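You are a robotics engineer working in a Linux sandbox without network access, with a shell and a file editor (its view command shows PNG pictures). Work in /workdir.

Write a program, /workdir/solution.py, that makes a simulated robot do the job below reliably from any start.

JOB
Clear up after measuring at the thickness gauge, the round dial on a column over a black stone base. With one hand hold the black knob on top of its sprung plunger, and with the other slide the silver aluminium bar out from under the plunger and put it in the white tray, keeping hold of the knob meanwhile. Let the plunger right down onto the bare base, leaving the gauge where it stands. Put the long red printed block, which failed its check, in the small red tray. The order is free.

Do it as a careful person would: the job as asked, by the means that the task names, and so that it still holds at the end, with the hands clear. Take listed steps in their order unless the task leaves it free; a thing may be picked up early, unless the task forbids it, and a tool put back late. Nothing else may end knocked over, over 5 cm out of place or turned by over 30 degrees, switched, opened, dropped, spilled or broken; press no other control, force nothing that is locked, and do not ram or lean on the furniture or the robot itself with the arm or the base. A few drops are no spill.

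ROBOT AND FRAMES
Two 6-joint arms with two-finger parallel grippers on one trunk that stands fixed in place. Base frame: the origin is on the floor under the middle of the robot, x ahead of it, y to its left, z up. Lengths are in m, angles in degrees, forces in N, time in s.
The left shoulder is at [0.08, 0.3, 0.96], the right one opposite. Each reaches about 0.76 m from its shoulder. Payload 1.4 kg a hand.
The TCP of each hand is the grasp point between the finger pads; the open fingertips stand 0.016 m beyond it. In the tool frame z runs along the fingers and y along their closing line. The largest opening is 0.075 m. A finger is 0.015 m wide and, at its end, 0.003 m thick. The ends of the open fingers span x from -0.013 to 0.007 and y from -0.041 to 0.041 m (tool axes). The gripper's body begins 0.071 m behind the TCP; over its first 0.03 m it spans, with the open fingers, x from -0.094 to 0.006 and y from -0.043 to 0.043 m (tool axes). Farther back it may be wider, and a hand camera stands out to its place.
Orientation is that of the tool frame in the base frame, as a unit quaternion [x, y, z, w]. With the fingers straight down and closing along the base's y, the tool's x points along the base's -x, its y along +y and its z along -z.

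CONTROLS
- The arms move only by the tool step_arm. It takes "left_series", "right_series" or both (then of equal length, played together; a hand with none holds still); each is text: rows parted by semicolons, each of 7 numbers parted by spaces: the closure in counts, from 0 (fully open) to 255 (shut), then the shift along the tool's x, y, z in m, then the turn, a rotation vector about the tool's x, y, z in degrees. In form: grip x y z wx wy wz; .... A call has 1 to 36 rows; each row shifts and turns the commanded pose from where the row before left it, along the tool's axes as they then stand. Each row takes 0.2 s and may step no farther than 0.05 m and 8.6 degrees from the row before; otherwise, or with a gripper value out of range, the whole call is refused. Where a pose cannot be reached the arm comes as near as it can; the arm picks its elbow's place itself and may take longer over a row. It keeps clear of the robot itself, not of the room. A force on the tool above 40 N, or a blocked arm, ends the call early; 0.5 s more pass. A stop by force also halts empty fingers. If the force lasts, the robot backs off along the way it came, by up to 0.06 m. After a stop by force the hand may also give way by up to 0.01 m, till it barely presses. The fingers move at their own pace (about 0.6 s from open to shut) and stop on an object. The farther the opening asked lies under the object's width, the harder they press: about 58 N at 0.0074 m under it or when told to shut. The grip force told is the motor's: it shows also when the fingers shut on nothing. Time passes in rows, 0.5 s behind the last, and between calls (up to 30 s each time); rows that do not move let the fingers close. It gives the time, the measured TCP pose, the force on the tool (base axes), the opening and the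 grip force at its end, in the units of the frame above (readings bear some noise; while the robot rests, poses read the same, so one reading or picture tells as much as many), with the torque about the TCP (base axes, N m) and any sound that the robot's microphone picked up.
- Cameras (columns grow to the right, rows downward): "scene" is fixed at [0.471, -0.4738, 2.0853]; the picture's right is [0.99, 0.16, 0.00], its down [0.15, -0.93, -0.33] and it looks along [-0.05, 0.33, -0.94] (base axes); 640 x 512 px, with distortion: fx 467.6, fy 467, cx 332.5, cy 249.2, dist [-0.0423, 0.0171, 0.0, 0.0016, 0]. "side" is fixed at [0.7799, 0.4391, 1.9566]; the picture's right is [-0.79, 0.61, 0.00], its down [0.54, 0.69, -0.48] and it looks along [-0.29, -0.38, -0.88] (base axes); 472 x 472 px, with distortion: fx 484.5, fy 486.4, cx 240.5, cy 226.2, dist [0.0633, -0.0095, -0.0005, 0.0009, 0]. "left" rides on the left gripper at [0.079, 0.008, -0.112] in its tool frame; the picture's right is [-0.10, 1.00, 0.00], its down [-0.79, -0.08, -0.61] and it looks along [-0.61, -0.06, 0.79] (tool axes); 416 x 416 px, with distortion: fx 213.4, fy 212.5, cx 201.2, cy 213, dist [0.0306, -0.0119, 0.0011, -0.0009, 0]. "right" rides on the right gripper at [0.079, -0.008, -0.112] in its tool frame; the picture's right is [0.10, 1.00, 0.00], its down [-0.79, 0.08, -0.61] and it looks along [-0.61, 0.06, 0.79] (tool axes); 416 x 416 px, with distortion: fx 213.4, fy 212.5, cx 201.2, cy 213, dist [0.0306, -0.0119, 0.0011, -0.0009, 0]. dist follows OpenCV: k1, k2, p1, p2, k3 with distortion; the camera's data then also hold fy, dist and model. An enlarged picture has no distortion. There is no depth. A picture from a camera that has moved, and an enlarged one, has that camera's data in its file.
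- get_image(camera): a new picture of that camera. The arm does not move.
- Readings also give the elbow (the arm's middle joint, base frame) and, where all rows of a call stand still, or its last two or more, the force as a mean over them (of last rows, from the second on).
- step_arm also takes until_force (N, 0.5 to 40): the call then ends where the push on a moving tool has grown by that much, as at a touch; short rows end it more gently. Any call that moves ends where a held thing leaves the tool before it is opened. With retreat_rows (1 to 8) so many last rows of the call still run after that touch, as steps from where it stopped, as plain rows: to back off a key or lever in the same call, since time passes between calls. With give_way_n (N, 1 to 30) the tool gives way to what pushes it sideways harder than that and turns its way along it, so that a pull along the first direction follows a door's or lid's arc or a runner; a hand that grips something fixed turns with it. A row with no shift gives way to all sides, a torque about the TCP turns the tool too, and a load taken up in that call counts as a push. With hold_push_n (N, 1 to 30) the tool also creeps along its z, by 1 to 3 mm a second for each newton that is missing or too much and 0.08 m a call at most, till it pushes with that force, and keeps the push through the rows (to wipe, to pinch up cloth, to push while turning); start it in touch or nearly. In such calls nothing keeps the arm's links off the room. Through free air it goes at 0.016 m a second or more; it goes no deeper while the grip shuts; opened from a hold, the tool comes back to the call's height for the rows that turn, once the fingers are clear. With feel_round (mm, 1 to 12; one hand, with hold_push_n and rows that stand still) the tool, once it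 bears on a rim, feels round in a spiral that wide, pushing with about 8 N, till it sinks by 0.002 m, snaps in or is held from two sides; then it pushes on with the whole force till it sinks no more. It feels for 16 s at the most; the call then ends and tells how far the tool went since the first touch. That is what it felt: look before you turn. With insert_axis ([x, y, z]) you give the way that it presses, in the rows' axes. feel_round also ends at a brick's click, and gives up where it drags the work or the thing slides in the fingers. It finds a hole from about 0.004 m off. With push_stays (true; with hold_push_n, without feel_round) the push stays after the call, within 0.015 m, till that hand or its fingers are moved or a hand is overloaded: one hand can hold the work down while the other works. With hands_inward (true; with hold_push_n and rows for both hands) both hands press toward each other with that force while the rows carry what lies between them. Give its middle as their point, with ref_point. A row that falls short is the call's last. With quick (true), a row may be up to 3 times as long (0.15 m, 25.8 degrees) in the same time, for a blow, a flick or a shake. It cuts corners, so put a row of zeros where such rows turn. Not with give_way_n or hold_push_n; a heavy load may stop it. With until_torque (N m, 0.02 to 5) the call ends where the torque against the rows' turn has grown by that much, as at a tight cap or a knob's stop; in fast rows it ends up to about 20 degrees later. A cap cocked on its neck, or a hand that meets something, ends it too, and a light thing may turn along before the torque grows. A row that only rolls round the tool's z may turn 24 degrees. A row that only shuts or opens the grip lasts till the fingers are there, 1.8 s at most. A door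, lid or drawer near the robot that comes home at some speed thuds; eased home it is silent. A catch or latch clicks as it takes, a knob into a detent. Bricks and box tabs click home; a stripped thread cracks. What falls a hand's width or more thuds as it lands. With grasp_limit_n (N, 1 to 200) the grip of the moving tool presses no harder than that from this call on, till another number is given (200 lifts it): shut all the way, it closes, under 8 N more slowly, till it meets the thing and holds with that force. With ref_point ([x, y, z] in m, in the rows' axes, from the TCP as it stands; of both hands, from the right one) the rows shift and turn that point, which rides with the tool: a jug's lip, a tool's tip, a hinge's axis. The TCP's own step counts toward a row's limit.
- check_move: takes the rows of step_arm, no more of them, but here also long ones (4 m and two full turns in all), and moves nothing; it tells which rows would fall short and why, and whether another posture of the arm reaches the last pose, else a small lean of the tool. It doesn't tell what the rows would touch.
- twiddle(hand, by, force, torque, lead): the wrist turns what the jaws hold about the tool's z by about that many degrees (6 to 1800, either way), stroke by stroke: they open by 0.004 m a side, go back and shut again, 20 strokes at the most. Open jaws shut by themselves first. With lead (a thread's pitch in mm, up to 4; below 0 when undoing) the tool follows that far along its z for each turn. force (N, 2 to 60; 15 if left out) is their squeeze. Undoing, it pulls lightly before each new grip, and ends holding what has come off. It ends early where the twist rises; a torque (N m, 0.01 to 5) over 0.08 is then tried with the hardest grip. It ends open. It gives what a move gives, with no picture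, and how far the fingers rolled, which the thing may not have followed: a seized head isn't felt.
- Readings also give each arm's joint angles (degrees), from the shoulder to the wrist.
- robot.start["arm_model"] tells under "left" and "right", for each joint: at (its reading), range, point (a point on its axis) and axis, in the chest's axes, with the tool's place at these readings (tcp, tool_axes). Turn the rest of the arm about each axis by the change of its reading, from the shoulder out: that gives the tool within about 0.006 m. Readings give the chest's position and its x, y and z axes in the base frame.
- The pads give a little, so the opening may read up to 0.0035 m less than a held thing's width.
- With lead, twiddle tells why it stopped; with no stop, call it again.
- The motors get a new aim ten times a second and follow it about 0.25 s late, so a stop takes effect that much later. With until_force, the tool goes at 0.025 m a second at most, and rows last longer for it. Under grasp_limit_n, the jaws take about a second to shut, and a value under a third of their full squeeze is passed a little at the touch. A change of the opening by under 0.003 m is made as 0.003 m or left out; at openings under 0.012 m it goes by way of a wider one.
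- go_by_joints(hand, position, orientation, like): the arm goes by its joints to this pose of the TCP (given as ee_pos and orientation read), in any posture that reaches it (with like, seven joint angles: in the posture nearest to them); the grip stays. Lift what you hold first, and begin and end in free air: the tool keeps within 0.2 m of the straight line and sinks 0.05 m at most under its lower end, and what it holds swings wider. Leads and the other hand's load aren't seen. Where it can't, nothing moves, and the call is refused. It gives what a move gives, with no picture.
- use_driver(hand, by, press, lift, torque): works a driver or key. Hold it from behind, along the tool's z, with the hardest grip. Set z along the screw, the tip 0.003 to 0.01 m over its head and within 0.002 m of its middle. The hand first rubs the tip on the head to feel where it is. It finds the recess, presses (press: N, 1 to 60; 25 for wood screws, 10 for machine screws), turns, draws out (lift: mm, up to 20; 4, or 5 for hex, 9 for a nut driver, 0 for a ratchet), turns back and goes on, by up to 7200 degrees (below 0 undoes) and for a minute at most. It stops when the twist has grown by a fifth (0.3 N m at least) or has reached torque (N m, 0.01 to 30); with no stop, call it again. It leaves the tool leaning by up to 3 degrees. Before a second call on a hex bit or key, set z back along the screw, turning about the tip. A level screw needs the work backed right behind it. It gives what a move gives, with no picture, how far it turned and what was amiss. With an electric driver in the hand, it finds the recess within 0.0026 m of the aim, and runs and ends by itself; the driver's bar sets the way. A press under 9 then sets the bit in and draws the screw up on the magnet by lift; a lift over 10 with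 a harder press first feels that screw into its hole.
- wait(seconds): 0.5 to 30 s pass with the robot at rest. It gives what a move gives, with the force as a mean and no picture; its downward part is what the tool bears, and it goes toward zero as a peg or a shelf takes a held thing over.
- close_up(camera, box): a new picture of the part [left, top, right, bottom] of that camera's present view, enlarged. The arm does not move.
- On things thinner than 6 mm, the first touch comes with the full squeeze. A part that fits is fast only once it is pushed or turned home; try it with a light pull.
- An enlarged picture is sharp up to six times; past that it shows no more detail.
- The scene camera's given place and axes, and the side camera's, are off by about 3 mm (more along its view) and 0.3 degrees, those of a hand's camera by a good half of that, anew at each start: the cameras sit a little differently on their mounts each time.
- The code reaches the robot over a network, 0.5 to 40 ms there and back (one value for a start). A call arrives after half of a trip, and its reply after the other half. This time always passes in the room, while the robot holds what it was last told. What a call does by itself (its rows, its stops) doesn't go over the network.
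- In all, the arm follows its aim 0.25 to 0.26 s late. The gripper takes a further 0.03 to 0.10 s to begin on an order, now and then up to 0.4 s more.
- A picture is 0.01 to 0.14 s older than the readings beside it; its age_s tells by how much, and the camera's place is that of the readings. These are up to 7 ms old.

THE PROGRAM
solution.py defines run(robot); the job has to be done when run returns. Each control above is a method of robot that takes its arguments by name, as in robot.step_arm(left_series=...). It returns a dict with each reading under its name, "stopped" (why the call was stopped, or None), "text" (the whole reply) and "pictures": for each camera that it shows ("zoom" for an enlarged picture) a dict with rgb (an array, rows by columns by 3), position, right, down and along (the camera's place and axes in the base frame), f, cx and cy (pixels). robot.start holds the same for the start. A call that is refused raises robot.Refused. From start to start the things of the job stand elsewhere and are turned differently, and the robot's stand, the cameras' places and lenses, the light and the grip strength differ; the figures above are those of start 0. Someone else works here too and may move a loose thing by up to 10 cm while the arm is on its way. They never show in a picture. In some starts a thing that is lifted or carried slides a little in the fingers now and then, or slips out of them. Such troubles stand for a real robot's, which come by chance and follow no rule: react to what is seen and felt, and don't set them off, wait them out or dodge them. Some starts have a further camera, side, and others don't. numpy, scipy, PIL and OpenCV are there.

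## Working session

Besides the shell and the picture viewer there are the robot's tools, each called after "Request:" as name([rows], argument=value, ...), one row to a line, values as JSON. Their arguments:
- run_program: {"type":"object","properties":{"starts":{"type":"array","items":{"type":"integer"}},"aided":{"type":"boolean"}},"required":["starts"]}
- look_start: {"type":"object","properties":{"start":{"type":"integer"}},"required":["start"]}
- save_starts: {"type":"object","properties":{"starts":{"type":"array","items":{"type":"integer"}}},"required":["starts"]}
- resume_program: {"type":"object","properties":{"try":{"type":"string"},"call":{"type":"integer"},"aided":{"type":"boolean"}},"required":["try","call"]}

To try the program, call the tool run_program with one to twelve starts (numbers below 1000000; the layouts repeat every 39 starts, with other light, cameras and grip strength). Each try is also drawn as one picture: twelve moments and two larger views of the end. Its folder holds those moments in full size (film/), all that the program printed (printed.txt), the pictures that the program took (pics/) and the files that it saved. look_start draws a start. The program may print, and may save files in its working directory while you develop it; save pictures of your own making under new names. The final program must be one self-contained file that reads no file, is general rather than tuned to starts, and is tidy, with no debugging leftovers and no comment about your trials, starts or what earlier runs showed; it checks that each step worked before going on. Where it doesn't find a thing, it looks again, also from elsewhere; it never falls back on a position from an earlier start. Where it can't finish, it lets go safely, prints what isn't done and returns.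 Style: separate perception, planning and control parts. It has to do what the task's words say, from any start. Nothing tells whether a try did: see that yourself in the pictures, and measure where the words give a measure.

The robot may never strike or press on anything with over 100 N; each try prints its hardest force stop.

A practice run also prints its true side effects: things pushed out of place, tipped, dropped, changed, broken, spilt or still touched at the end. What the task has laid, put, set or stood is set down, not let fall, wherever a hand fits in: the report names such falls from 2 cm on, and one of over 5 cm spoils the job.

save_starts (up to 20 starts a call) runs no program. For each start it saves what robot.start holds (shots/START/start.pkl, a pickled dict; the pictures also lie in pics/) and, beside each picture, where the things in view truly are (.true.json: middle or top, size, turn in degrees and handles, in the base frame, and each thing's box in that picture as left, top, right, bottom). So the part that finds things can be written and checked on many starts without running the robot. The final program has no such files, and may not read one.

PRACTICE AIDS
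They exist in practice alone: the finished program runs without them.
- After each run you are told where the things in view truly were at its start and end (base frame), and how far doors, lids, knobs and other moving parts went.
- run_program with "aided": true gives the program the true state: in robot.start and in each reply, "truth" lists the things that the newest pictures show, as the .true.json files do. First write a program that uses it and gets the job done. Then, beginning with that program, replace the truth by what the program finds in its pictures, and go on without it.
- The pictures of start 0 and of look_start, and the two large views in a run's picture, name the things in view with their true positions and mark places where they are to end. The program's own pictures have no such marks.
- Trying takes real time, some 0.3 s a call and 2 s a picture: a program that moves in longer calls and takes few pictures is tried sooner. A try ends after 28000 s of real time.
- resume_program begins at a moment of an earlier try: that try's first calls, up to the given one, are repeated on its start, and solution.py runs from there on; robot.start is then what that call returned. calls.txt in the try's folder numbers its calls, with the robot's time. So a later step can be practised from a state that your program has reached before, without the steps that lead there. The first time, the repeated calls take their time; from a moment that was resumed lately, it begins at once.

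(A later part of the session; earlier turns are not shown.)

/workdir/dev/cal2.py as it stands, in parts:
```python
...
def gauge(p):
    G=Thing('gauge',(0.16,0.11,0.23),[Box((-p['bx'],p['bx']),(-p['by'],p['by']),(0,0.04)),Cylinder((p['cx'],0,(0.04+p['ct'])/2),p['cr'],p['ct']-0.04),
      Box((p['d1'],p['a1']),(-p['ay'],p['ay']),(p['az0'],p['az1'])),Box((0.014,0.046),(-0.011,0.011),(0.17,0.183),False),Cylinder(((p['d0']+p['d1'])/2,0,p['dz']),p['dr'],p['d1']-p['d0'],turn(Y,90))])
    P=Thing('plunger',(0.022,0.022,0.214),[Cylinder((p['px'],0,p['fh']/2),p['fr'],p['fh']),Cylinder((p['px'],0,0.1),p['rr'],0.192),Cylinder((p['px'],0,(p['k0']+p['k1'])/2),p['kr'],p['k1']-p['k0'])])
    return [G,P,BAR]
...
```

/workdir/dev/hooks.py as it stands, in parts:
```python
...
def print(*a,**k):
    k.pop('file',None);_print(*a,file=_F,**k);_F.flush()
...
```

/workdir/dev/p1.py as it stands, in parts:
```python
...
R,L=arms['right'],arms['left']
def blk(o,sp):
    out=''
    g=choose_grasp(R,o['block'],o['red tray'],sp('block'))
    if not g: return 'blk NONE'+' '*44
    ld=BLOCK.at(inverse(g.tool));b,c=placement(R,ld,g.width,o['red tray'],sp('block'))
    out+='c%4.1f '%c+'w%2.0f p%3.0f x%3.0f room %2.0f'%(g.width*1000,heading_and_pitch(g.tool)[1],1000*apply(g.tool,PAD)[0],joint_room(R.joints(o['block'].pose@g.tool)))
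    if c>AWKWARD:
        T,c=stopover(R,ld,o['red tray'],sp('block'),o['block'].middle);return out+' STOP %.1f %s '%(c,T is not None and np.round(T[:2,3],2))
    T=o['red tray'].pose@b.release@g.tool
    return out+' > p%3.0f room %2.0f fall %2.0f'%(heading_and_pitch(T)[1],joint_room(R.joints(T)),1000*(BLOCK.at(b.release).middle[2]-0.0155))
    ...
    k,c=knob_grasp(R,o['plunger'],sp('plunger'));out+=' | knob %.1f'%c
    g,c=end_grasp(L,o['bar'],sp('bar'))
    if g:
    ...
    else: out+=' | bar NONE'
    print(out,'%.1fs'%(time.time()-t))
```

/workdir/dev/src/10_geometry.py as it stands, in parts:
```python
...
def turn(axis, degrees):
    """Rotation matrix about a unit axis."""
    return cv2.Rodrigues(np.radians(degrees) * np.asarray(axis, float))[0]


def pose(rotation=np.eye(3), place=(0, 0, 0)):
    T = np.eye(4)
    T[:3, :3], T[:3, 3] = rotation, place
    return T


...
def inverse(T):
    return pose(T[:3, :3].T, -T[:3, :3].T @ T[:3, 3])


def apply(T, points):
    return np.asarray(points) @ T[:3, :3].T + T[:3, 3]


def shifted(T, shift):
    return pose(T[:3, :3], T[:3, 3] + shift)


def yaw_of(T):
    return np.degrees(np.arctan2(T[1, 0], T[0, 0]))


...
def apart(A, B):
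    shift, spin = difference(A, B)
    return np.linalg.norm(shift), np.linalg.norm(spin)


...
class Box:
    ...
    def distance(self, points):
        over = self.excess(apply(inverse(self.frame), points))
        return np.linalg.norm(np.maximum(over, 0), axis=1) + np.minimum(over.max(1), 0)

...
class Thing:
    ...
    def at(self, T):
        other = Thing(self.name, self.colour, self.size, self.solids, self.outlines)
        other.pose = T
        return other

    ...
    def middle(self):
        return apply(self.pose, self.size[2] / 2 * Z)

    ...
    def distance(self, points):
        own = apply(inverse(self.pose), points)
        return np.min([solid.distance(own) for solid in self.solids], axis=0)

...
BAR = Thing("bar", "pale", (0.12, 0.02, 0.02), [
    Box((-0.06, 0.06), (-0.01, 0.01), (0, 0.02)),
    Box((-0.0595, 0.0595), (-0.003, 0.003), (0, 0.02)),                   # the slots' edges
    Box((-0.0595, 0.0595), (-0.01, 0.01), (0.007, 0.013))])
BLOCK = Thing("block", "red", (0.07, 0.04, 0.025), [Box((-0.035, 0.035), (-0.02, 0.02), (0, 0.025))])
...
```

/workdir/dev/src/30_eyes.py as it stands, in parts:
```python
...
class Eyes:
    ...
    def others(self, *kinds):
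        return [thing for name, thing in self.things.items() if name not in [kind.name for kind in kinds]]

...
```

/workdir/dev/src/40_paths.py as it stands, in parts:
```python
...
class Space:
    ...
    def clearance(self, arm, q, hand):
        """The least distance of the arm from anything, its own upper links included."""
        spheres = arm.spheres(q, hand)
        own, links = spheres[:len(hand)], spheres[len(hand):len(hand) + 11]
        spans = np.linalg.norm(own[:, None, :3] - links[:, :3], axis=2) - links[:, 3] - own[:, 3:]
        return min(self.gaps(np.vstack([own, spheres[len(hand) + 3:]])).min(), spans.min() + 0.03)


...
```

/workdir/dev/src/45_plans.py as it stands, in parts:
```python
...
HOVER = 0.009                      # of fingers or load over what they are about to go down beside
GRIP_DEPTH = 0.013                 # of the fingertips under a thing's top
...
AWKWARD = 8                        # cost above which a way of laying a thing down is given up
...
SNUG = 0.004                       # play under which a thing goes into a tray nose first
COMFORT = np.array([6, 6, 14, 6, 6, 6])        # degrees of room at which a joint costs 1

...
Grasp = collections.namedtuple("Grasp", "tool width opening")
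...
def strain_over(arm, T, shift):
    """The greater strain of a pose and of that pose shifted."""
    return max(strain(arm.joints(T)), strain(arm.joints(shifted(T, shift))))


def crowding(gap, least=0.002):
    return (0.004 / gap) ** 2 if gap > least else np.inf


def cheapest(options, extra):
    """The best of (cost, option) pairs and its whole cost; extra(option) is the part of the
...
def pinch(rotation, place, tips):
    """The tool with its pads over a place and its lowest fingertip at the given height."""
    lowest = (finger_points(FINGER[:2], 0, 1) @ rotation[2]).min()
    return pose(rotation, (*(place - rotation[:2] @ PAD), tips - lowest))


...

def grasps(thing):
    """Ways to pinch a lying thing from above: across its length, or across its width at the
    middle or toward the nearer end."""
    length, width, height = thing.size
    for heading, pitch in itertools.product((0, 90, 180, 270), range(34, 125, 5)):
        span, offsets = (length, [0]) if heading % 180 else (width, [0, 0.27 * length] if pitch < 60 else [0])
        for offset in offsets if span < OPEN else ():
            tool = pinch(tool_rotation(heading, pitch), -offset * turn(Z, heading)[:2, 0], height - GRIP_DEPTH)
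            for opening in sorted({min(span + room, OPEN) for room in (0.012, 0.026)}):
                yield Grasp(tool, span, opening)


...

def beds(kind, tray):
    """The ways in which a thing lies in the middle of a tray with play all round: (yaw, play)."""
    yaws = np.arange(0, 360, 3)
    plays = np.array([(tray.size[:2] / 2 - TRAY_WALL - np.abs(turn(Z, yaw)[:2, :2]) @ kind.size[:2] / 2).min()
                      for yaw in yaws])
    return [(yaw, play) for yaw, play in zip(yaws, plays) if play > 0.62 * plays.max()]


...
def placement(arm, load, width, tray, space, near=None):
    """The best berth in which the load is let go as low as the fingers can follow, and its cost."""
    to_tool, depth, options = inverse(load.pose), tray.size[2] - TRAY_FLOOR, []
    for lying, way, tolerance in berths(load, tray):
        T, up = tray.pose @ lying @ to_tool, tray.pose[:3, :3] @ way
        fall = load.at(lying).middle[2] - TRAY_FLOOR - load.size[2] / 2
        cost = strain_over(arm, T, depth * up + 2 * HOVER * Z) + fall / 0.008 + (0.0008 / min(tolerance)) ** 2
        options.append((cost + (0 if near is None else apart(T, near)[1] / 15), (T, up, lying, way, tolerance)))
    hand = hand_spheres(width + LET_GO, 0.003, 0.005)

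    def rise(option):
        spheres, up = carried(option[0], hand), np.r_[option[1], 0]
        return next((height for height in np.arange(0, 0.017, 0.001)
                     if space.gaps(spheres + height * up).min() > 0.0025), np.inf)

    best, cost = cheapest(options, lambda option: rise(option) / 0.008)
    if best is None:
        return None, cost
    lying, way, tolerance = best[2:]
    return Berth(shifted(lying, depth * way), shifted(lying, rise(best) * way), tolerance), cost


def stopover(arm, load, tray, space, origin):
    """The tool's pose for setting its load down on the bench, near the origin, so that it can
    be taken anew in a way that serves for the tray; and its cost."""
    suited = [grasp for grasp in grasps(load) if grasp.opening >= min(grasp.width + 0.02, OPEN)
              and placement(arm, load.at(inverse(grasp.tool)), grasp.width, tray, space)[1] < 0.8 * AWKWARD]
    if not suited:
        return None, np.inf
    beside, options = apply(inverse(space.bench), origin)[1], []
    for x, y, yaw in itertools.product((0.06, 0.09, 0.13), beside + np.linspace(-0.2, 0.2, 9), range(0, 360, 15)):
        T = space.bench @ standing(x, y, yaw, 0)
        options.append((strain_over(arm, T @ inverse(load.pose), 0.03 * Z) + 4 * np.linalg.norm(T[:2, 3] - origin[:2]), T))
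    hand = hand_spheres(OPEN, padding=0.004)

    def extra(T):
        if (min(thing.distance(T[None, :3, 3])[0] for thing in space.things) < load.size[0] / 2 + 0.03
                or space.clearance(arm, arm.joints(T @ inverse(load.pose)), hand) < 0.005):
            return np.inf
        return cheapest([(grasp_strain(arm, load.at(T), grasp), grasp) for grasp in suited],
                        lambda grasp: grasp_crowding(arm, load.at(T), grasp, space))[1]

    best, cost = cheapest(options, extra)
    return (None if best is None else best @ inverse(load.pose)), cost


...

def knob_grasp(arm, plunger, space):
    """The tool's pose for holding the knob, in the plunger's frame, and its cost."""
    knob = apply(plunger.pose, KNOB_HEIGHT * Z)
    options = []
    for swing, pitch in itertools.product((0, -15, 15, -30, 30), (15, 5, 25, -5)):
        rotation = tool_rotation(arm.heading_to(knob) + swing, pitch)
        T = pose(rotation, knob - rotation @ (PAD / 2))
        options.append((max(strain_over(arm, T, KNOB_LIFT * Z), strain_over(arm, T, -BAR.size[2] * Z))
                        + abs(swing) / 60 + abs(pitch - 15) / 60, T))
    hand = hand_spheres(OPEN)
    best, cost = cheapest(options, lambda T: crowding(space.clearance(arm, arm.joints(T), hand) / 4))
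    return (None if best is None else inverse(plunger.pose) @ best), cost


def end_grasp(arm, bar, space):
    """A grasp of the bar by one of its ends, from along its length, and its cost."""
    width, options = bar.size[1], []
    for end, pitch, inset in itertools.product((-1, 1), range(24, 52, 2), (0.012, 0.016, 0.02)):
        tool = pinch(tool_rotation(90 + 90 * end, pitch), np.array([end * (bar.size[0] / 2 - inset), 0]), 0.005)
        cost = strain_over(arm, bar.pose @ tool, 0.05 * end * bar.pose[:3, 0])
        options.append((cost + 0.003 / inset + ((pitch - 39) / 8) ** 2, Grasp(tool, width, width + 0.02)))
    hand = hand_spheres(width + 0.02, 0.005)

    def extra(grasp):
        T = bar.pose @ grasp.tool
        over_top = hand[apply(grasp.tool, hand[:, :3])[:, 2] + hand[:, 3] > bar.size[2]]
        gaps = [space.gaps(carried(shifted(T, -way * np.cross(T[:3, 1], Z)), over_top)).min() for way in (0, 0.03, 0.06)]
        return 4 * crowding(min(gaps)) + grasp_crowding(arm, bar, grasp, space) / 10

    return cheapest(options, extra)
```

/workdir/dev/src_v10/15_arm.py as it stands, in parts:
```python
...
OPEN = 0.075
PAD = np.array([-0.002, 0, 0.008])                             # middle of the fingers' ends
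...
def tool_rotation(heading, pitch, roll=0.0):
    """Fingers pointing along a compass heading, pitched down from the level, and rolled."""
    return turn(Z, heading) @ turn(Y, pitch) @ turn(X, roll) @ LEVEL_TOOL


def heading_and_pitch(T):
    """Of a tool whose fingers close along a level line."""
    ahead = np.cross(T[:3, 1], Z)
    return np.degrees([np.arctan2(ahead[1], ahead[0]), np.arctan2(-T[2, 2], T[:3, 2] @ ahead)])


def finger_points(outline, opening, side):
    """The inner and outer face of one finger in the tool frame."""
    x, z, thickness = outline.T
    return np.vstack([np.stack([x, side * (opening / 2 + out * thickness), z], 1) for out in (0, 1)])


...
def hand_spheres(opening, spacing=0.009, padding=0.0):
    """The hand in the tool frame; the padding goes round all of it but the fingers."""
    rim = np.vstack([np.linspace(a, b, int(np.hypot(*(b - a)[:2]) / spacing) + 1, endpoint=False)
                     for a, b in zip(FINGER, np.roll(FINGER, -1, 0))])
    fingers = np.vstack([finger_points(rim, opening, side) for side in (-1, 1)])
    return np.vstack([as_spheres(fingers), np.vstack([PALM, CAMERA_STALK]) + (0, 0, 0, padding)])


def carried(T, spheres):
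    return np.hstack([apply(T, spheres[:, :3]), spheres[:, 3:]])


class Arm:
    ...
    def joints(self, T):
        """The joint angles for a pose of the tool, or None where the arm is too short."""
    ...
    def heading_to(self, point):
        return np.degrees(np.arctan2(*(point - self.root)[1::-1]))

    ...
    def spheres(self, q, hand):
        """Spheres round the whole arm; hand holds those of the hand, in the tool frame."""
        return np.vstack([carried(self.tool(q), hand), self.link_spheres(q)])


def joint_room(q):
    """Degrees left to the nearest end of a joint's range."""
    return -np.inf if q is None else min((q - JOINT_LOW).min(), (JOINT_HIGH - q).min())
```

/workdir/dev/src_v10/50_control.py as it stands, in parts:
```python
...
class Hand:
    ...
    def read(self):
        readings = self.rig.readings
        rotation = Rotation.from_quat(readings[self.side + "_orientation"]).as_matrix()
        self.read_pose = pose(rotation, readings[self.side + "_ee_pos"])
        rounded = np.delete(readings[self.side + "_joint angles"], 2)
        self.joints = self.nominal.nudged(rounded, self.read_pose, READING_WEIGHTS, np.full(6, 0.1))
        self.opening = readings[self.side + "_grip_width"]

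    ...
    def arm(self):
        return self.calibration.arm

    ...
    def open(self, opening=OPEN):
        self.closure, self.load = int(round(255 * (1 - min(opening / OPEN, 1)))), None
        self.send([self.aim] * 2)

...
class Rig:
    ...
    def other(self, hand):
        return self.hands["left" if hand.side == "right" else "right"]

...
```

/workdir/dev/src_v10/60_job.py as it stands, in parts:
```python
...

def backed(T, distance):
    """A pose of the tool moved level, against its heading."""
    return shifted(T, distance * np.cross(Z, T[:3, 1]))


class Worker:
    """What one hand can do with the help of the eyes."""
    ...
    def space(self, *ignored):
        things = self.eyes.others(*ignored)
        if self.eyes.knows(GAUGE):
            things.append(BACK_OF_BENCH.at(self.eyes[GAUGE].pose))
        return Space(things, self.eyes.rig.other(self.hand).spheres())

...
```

```bash
cd /workdir/dev; python - <<'E'
def sub(f,a,b):
    s=open(f).read();assert s.count(a)==1,(f,a,s.count(a));open(f,'w').write(s.replace(a,b))
def cut(f,a,b,new):
    s=open(f).read();i=s.index(a);j=len(s) if b is None else s.index(b,i);open(f,'w').write(s[:i]+new+s[j:])
p='src/45_plans.py'
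sub(p,'''COMFORT = np''','''PAD_SPAN = 0.027                   # length over which a slanting finger lies against a thing
COMFORT = np''')
cut(p,'def grasps(thing):','def beds(','''def gripped(thing, T):
    """A thing in the tool frame, once the fingers at T have shut on it and squared it up."""
    skew = (yaw_of(thing.pose) - heading_and_pitch(T)[0] + 45) % 90 - 45
    load = thing.at(inverse(T) @ swivel(apply(T, PAD), -skew) @ thing.pose)
    return load.at(shifted(load.pose, -load.middle[1] * Y))


def skewed(tool, width, skew, room):
    """A grasp that meets a thing askew by some degrees, with some room beside the fingers."""
    span = width / np.cos(np.radians(skew)) + PAD_SPAN * abs(np.tan(np.radians(skew)))
    return Grasp(swivel(apply(tool, PAD), skew) @ tool, width, min(span + room, OPEN))


def holds(thing):
    """Tool poses and widths for pinching a lying thing from above: across its length, or across
    its width at the middle or toward the nearer end."""
    length, width, height = thing.size
    for heading, pitch in itertools.product((0, 90, 180, 270), range(34, 125, 5)):
        span, offsets = (length, [0]) if heading % 180 else (width, [0, 0.27 * length] if pitch < 60 else [0])
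        for offset in offsets if span < OPEN else ():
            yield pinch(tool_rotation(heading, pitch), -offset * turn(Z, heading)[:2, 0], height - GRIP_DEPTH), span


def approach(arm, thing, tool, width, space, skews=(0,)):
    """The best grasp that leads to a hold, and its cost. That favours a square grasp with room
    beside the fingers, a steep hand and the thing's middle."""
    options = []
    for skew in skews if width < OPEN - 0.02 else (0,):
        for room in (0.026,) if skew else (0.012, 0.026):
            grasp = skewed(tool, width, skew, room)
            options.append((strain_over(arm, thing.pose @ grasp.tool, 0.04 * Z) + (skew / 15) ** 2
                            + 0.008 / (grasp.opening - width), grasp))

    def crowded(grasp):
        hand = hand_spheres(grasp.opening, 0.005, 0.004)
        return crowding(space.clearance(arm, arm.joints(thing.pose @ grasp.tool), hand))

    best, cost = cheapest(options, crowded)
    return best, cost + ((heading_and_pitch(tool)[1] - 65) / 45) ** 2 + 20 * abs(apply(tool, PAD)[0])


''')
sub(p,'''        cost = strain_over(arm, T, depth * up + 2 * HOVER * Z) + fall / 0.008 + (0.0008 / min(tolerance)) ** 2
''','''        cost = (strain_over(arm, T, depth * up + 2 * HOVER * Z) + fall / 0.008 + (0.0008 / min(tolerance)) ** 2
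                + (min(heading_and_pitch(T)[1] - 55, 0) / 30) ** 2)
''')
cut(p,'def stopover(','def knob_grasp(','''def free_spots(thing, space, origin):
    """Poses on the bench near the origin that keep a thing apart from all others."""
    beside = apply(inverse(space.bench), origin)[1]
    for x, y in itertools.product((0.06, 0.09, 0.13), beside + np.linspace(-0.2, 0.2, 9)):
        spot = space.bench @ pose(place=(x, y, 0))
        if all(other.distance(spot[None, :3, 3])[0] > thing.size[0] / 2 + 0.03 for other in space.things):
            yield from (spot @ pose(turn(Z, yaw)) for yaw in range(0, 360, 15))


def stopover(arm, load, tray, space, origin):
    """The tool's pose for setting its load down on the bench, near the origin, and its cost. If
    there is a tray, the load has to lie so that it can be taken anew in a way that serves for that."""
    suited = [(tool, width) for tool, width in (holds(load) if tray else ())
              if placement(arm, load.at(inverse(tool)), width, tray, space)[1] < 0.8 * AWKWARD]
    if tray and not suited:
        return None, np.inf
    to_tool, hand = inverse(load.pose), hand_spheres(OPEN, padding=0.004)
    options = [(strain_over(arm, T @ to_tool, 0.03 * Z) + 4 * np.linalg.norm(T[:2, 3] - origin[:2]), T)
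               for T in free_spots(load, space, origin)]

    def extra(T):
        if space.clearance(arm, arm.joints(T @ to_tool), hand) < 0.005:
            return np.inf
        return min((approach(arm, load.at(T), *hold, space)[1] for hold in suited), default=0)

    best, cost = cheapest(options, extra)
    return (None if best is None else best @ to_tool), cost


def choose_grasp(arm, thing, tray, space, near=None):
    """The best grasp that also serves to lay the thing in the tray; failing that, the best one
    that serves for a stopover; or None."""
    options = []
    for tool, width in holds(thing):
        grasp, cost = approach(arm, thing, tool, width, space, (0, -10, 10, -20, 20, -30, 30))
        if grasp:
            cost += 0 if near is None else apart(thing.pose @ grasp.tool, near)[1] / 15
            options.append((cost, (grasp, thing.at(inverse(tool)))))

    def direct(option):
        cost = placement(arm, option[1], option[0].width, tray, space)[1]
        return cost if cost < 0.8 * AWKWARD else np.inf

    best, least = cheapest(options, direct)
    for cost, (grasp, load) in sorted(options, key=lambda pair: pair[0])[:3]:
        if least > cost + AWKWARD and stopover(arm, load, tray, space, thing.middle)[1] < np.inf:
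            return grasp
    return best and best[0]


''')
cut(p,'def end_grasp(',None,'''def end_grasp(arm, bar, space):
    """A grasp of the bar from its nearer end, as far in as there is room for, and its cost. Where
    the arm cannot line up with the bar, the grasp is askew."""
    end = np.sign((arm.root - bar.middle) @ bar.pose[:3, 0])
    heading = 90 + 90 * end
    swing = np.clip((arm.heading_to(bar.middle) - yaw_of(bar.pose) - heading + 180) % 360 - 180, -42, 42)
    options = []
    for pitch, inset, share in itertools.product(range(8, 52, 2), np.arange(0.012, 0.05, 0.004), (0, 0.4, 0.7, 0.85, 1)):
        tool = pinch(tool_rotation(heading, pitch), np.array([end * (bar.size[0] / 2 - inset), 0]), 0.005)
        grasp = skewed(tool, bar.size[1], share * swing, 0.02)
        T = bar.pose @ grasp.tool
        options.append((strain_over(arm, T, 0.05 * np.cross(Z, T[:3, 1])) + 25 * (0.05 - inset) + 8 * share
                        + min((pitch - 39) ** 2 / 64, abs(pitch - 39) / 8), grasp))

    def extra(grasp):
        T, hand = bar.pose @ grasp.tool, hand_spheres(grasp.opening, 0.005)
        beside = (hand[:, 3] == 0) & (apply(grasp.tool, hand[:, :3])[:, 2] < bar.size[2])
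        gaps = [space.gaps(carried(backed(T, way), hand[~beside])).min() for way in (0, 0.03, 0.06)]
        return 4 * crowding(min(gaps)) + crowding(space.clearance(arm, arm.joints(T), hand)) / 10

    return cheapest(options, extra)


def last_rest(bar, gauge, T):
    """The shift that draws the bar toward the tool at T as far as the gauge's base still bears it."""
    bounds = gauge.size[:2] / 2 - 0.012
    wanted = apply(inverse(gauge.pose), bar.middle + 0.1 * np.cross(Z, T[:3, 1]))
    return apply(gauge.pose, (*np.clip(wanted[:2], -bounds, bounds), wanted[2])) - bar.middle


''')
sub('src/10_geometry.py','''def yaw_of(T):''','''def swivel(point, degrees):
    """A turn about the upright line through a point."""
    rotation = turn(Z, degrees)
    return pose(rotation, point - rotation @ point)


def yaw_of(T):''')
sub('src/15_arm.py','''def finger_points(''','''def backed(T, distance):
    """A pose of such a tool moved level, against its heading."""
    return shifted(T, distance * np.cross(Z, T[:3, 1]))


def finger_points(''')
E
python - <<'E'
s=open('/workdir/dev/p1.py').read()
s=s.replace("ld=BLOCK.at(inverse(g.tool));b,c","ld=gripped(o['block'],o['block'].pose@g.tool);b,c").replace("T=o['red tray'].pose@b.release@g.tool","T=o['red tray'].pose@b.release@inverse(ld.pose)").replace("'w%2.0f p%3.0f x%3.0f room %2.0f'%(g.width*1000,","'w%2.0f sk%3.0f p%3.0f x%3.0f room %2.0f'%(g.width*1000,(heading_and_pitch(g.tool)[0]+45)%90-45,")
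i=s.index("    g,c=end_grasp");j=s.index("    print(out,")
s=s[:i]+'''    bar=o['bar'];Tk=o['plunger'].pose@k;o['plunger']=o['plunger'].at(shifted(o['plunger'].pose,0.012*Z));spb=sp('bar');S=R.spheres(R.joints(Tk),hand_spheres(.022));spb.other=S[S[:,3]>0]
    for _ in range(3):
        g,c=end_grasp(L,bar,spb)
        if not g: out+=' | bar NONE';break
        T=bar.pose@g.tool;ld=gripped(bar,T)
        out+=' | c%.1f sk%3.0f p%2.0f in%3.0f room %2.0f'%(c,(heading_and_pitch(g.tool)[0]+45)%90-45,heading_and_pitch(g.tool)[1],60-abs(apply(g.tool,PAD)[0]*1000),joint_room(L.joints(T)))
        bar=ld.at(T@ld.pose);sh=last_rest(bar,o['gauge'],T)
        if np.linalg.norm(sh)<0.012: break
        bar=bar.at(shifted(bar.pose,sh))
    if g:
        b,c=placement(L,ld,0.02,o['white tray'],spb)
        if b: T=o['white tray'].pose@b.release@inverse(ld.pose)
        out+=' NO PLACE' if b is None else ' > c%.1f p%2.0f room %2.0f fall %2.0f'%(c,heading_and_pitch(T)[1],joint_room(L.joints(T)),1000*(BAR.at(b.release).middle[2]-0.013))
'''+s[j:]
open('/workdir/dev/p1.py','w').write(s)
E
export OMP_NUM_THREADS=1 OPENBLAS_NUM_THREADS=1; (python p1.py 0 > /tmp/a.txt & python p1.py 1 > /tmp/b.txt; wait); sort -n /tmp/a.txt /tmp/b.txt | sed 's/room/r/g;s/  */ /g'
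```

```text
 0 c 2.4 w40 sk 0 p 59 x 0 r 18 > p 47 r 45 fall 14 | knob 0.1 | c1.6 sk 0 p40 in 12 r 41 | c0.7 sk 0 p40 in 44 r 40 > c0.9 p45 r 57 fall 5 2.4s
 1 c 6.0 w70 sk 0 p 39 x 0 r 61 > p 39 r 22 fall 13 | knob 0.2 | c1.7 sk 0 p38 in 12 r 24 | c0.9 sk 0 p38 in 44 r 24 > c1.0 p43 r 70 fall 5 1.2s
 2 c 2.5 w40 sk 0 p 54 x 0 r 53 > p 42 r 47 fall 14 | knob 0.1 | c1.5 sk 0 p38 in 16 r 40 | c0.6 sk 0 p40 in 40 r 40 > c0.9 p45 r 59 fall 5 1.6s
 3 c 3.0 w70 sk 0 p 49 x 0 r 39 > p 49 r 17 fall 13 | knob 0.1 | c1.6 sk 0 p40 in 12 r 41 | c0.7 sk 0 p40 in 44 r 40 > c0.9 p45 r 63 fall 5 1.3s
 4 c 3.8 w40 sk 0 p 34 x 0 r 61 > p 22 r 32 fall 13 | knob 0.1 | c12.1 sk 33 p18 in 12 r 15 | c2.0 sk 0 p34 in 12 r 19 NO PLACE 0.9s
 5 c 2.1 w40 sk-20 p 49 x 0 r 29 > p 61 r 58 fall 13 | knob 0.2 | c1.7 sk 0 p40 in 12 r 28 | c0.8 sk 0 p40 in 44 r 28 > c0.9 p45 r 65 fall 5 2.3s
 6 c 2.6 w40 sk 0 p 54 x 0 r 62 > p 42 r 38 fall 14 | knob 0.2 | c1.7 sk 0 p40 in 12 r 28 | c0.8 sk 0 p40 in 44 r 28 > c0.9 p45 r 53 fall 5 1.9s
 7 blk NONE | knob 0.1 | c13.8 sk 34 p14 in 12 r 20 | c2.5 sk 0 p30 in 12 r 25 NO PLACE 1.9s
 8 c 2.4 w40 sk 0 p 59 x 0 r 59 > p 47 r 36 fall 14 | knob 0.1 | c1.6 sk 0 p40 in 12 r 35 | c0.7 sk 0 p40 in 44 r 35 > c0.9 p45 r 74 fall 5 1.7s
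 9 c 1.6 w40 sk 0 p 49 x 19 r 31 > p 61 r 42 fall 9 | knob 0.1 | c1.4 sk 0 p38 in 12 r 37 | c0.6 sk 0 p38 in 44 r 36 > c1.0 p43 r 61 fall 5 1.8s
10 c 1.7 w40 sk 0 p 54 x-19 r 50 > p 66 r 34 fall 9 | knob 0.1 | bar NONE 1.4s
11 c 2.5 w70 sk -0 p 49 x 0 r 47 > p 49 r 65 fall 13 | knob 0.1 | c1.4 sk 0 p38 in 12 r 37 | c0.6 sk 0 p38 in 44 r 36 > c1.0 p43 r 62 fall 5 1.3s
12 c 1.6 w40 sk-10 p 49 x 19 r 25 > p 61 r 53 fall 9 | knob 0.1 | c1.4 sk 0 p38 in 12 r 37 | c0.6 sk 0 p38 in 44 r 36 > c1.0 p43 r 63 fall 5 1.5s
13 c 2.8 w40 sk 0 p 49 x 0 r 74 > p 37 r 42 fall 14 | knob 0.2 | bar NONE 0.6s
14 c 1.6 w40 sk 0 p 49 x-19 r 75 > p 61 r 47 fall 9 | knob 0.1 | c1.6 sk 0 p40 in 12 r 41 | c0.7 sk 0 p40 in 44 r 40 > c0.9 p45 r 60 fall 5 1.6s
15 c 2.6 w70 sk -0 p 44 x 0 r 48 > p 44 r 68 fall 13 | knob 0.2 | c1.7 sk 0 p40 in 12 r 28 | c0.8 sk 0 p40 in 44 r 28 > c0.9 p45 r 58 fall 5 1.3s
16 c 3.0 w70 sk 0 p 39 x 0 r 44 > p 39 r 36 fall 13 | knob 0.2 | c2.7 sk 0 p38 in 20 r 17 | c2.0 sk 0 p38 in 48 r 16 > c1.0 p43 r 61 fall 5 1.4s
17 blk NONE | knob 0.1 | bar NONE 0.2s
18 c 2.6 w40 sk 0 p 54 x 0 r 34 > p 42 r 37 fall 14 | knob 0.1 | c1.4 sk 0 p38 in 12 r 37 | c0.6 sk 0 p38 in 44 r 36 > c2.6 p38 r 30 fall 11 2.1s
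19 c 1.7 w40 sk-30 p 39 x 19 r 41 > p 51 r 63 fall 10 | knob 0.1 | c1.6 sk 0 p40 in 12 r 41 | c0.7 sk 0 p40 in 44 r 40 > c0.9 p45 r 68 fall 5 1.3s
20 c 1.7 w40 sk 0 p 54 x-19 r 46 > p 66 r 27 fall 9 | knob 0.1 | c1.4 sk 0 p38 in 12 r 37 | c0.6 sk 0 p38 in 44 r 36 > c1.0 p43 r 59 fall 5 2.3s
21 c 1.9 w40 sk 0 p 39 x-19 r 59 > p 51 r 36 fall 10 | knob 0.1 | c1.4 sk 0 p38 in 12 r 37 | c0.6 sk 0 p38 in 44 r 36 > c1.0 p43 r 61 fall 5 1.2s
22 c 2.5 w40 sk 0 p 54 x 0 r 64 > p 42 r 45 fall 14 | knob 0.2 | c1.7 sk 0 p36 in 16 r 26 | c0.8 sk 0 p38 in 44 r 24 > c1.0 p43 r 55 fall 5 1.4s
23 c 2.6 w40 sk 0 p 49 x 0 r 48 > p 37 r 52 fall 14 | knob 0.2 | c1.7 sk 0 p36 in 16 r 26 | c0.8 sk 0 p38 in 44 r 24 > c1.4 p43 r 42 fall 6 1.4s
24 c 2.5 w40 sk 0 p 54 x 0 r 55 > p 42 r 52 fall 14 | knob 0.2 | c1.8 sk 0 p40 in 12 r 22 | c1.0 sk 0 p40 in 44 r 22 > c0.9 p45 r 67 fall 5 1.5s
25 c 2.3 w40 sk 0 p 64 x 0 r 41 > p 52 r 51 fall 14 | knob 0.1 | c1.6 sk 0 p40 in 12 r 35 | c0.7 sk 0 p40 in 44 r 35 > c0.9 p45 r 61 fall 5 1.8s
26 c 2.4 w40 sk 10 p 54 x 0 r 32 > p 42 r 74 fall 14 | knob 0.1 | c1.6 sk 0 p40 in 12 r 41 | c0.7 sk 0 p40 in 44 r 40 > c0.9 p45 r 61 fall 5 1.5s
27 c 2.8 w40 sk 0 p 44 x 0 r 79 > p 32 r 45 fall 13 | knob 0.2 | c1.8 sk 0 p40 in 12 r 22 | c1.0 sk 0 p40 in 44 r 22 > c0.9 p45 r 78 fall 5 1.4s
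28 c 2.6 w70 sk 0 p 54 x 0 r 67 > p 54 r 51 fall 13 | knob 0.1 | c1.6 sk 0 p40 in 12 r 41 | c0.7 sk 0 p40 in 44 r 40 > c0.9 p45 r 65 fall 5 1.6s
29 c 1.7 w40 sk 0 p 49 x-19 r 65 > p 61 r 43 fall 9 | knob 0.2 | c1.5 sk 0 p38 in 12 r 28 | c0.7 sk 0 p38 in 44 r 28 > c1.0 p43 r 65 fall 5 1.5s
30 c 1.6 w40 sk 0 p 49 x 19 r 23 > p 61 r 49 fall 9 | knob 0.2 | bar NONE 1.0s
31 c 1.7 w40 sk 0 p 49 x-19 r 30 > p 61 r 43 fall 9 | knob 0.1 | c1.6 sk 0 p40 in 12 r 35 | c0.7 sk 0 p40 in 44 r 35 > c0.9 p45 r 64 fall 5 1.9s
32 blk NONE | knob 0.1 | c12.1 sk 33 p18 in 12 r 15 | c2.0 sk 0 p34 in 12 r 19 > c1.9 p44 r 51 fall 12 2.1s
33 c 2.4 w40 sk 0 p 59 x 0 r 37 > p 47 r 44 fall 14 | knob 0.1 | c1.4 sk 0 p38 in 12 r 37 | c0.6 sk 0 p38 in 44 r 36 > c1.0 p43 r 77 fall 5 2.0s
34 c 2.6 w70 sk 0 p 49 x 0 r 56 > p 49 r 58 fall 13 | knob 0.1 | c1.4 sk 0 p38 in 12 r 40 | c0.6 sk 0 p38 in 44 r 40 > c1.0 p43 r 55 fall 5 1.4s
35 c 2.6 w70 sk 0 p 54 x 0 r 65 > p 54 r 51 fall 13 | knob 0.2 | c2.7 sk 0 p38 in 20 r 17 | c2.0 sk 0 p40 in 48 r 16 > c0.9 p45 r 56 fall 5 1.7s
36 c inf w40 sk 20 p 39 x 19 r 25 STOP 1.3 [ 0.6 -0.19] | knob 0.2 | c2.3 sk 0 p36 in 20 r 18 | c1.7 sk 0 p38 in 48 r 16 > c1.2 p43 r 43 fall 5 4.9s
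37 c 1.6 w40 sk 0 p 54 x-19 r 59 > p 66 r 40 fall 9 | knob 0.1 | c1.5 sk 0 p38 in 16 r 37 | c0.7 sk 0 p38 in 48 r 37 > c1.0 p43 r 65 fall 5 1.9s
38 c 3.8 w40 sk-30 p 39 x -0 r 30 > p 27 r 68 fall 20 | knob 0.1 | c1.6 sk 0 p38 in 12 r 29 | c0.7 sk 0 p38 in 44 r 29 > c1.0 p43 r 57 fall 5 1.1s
```

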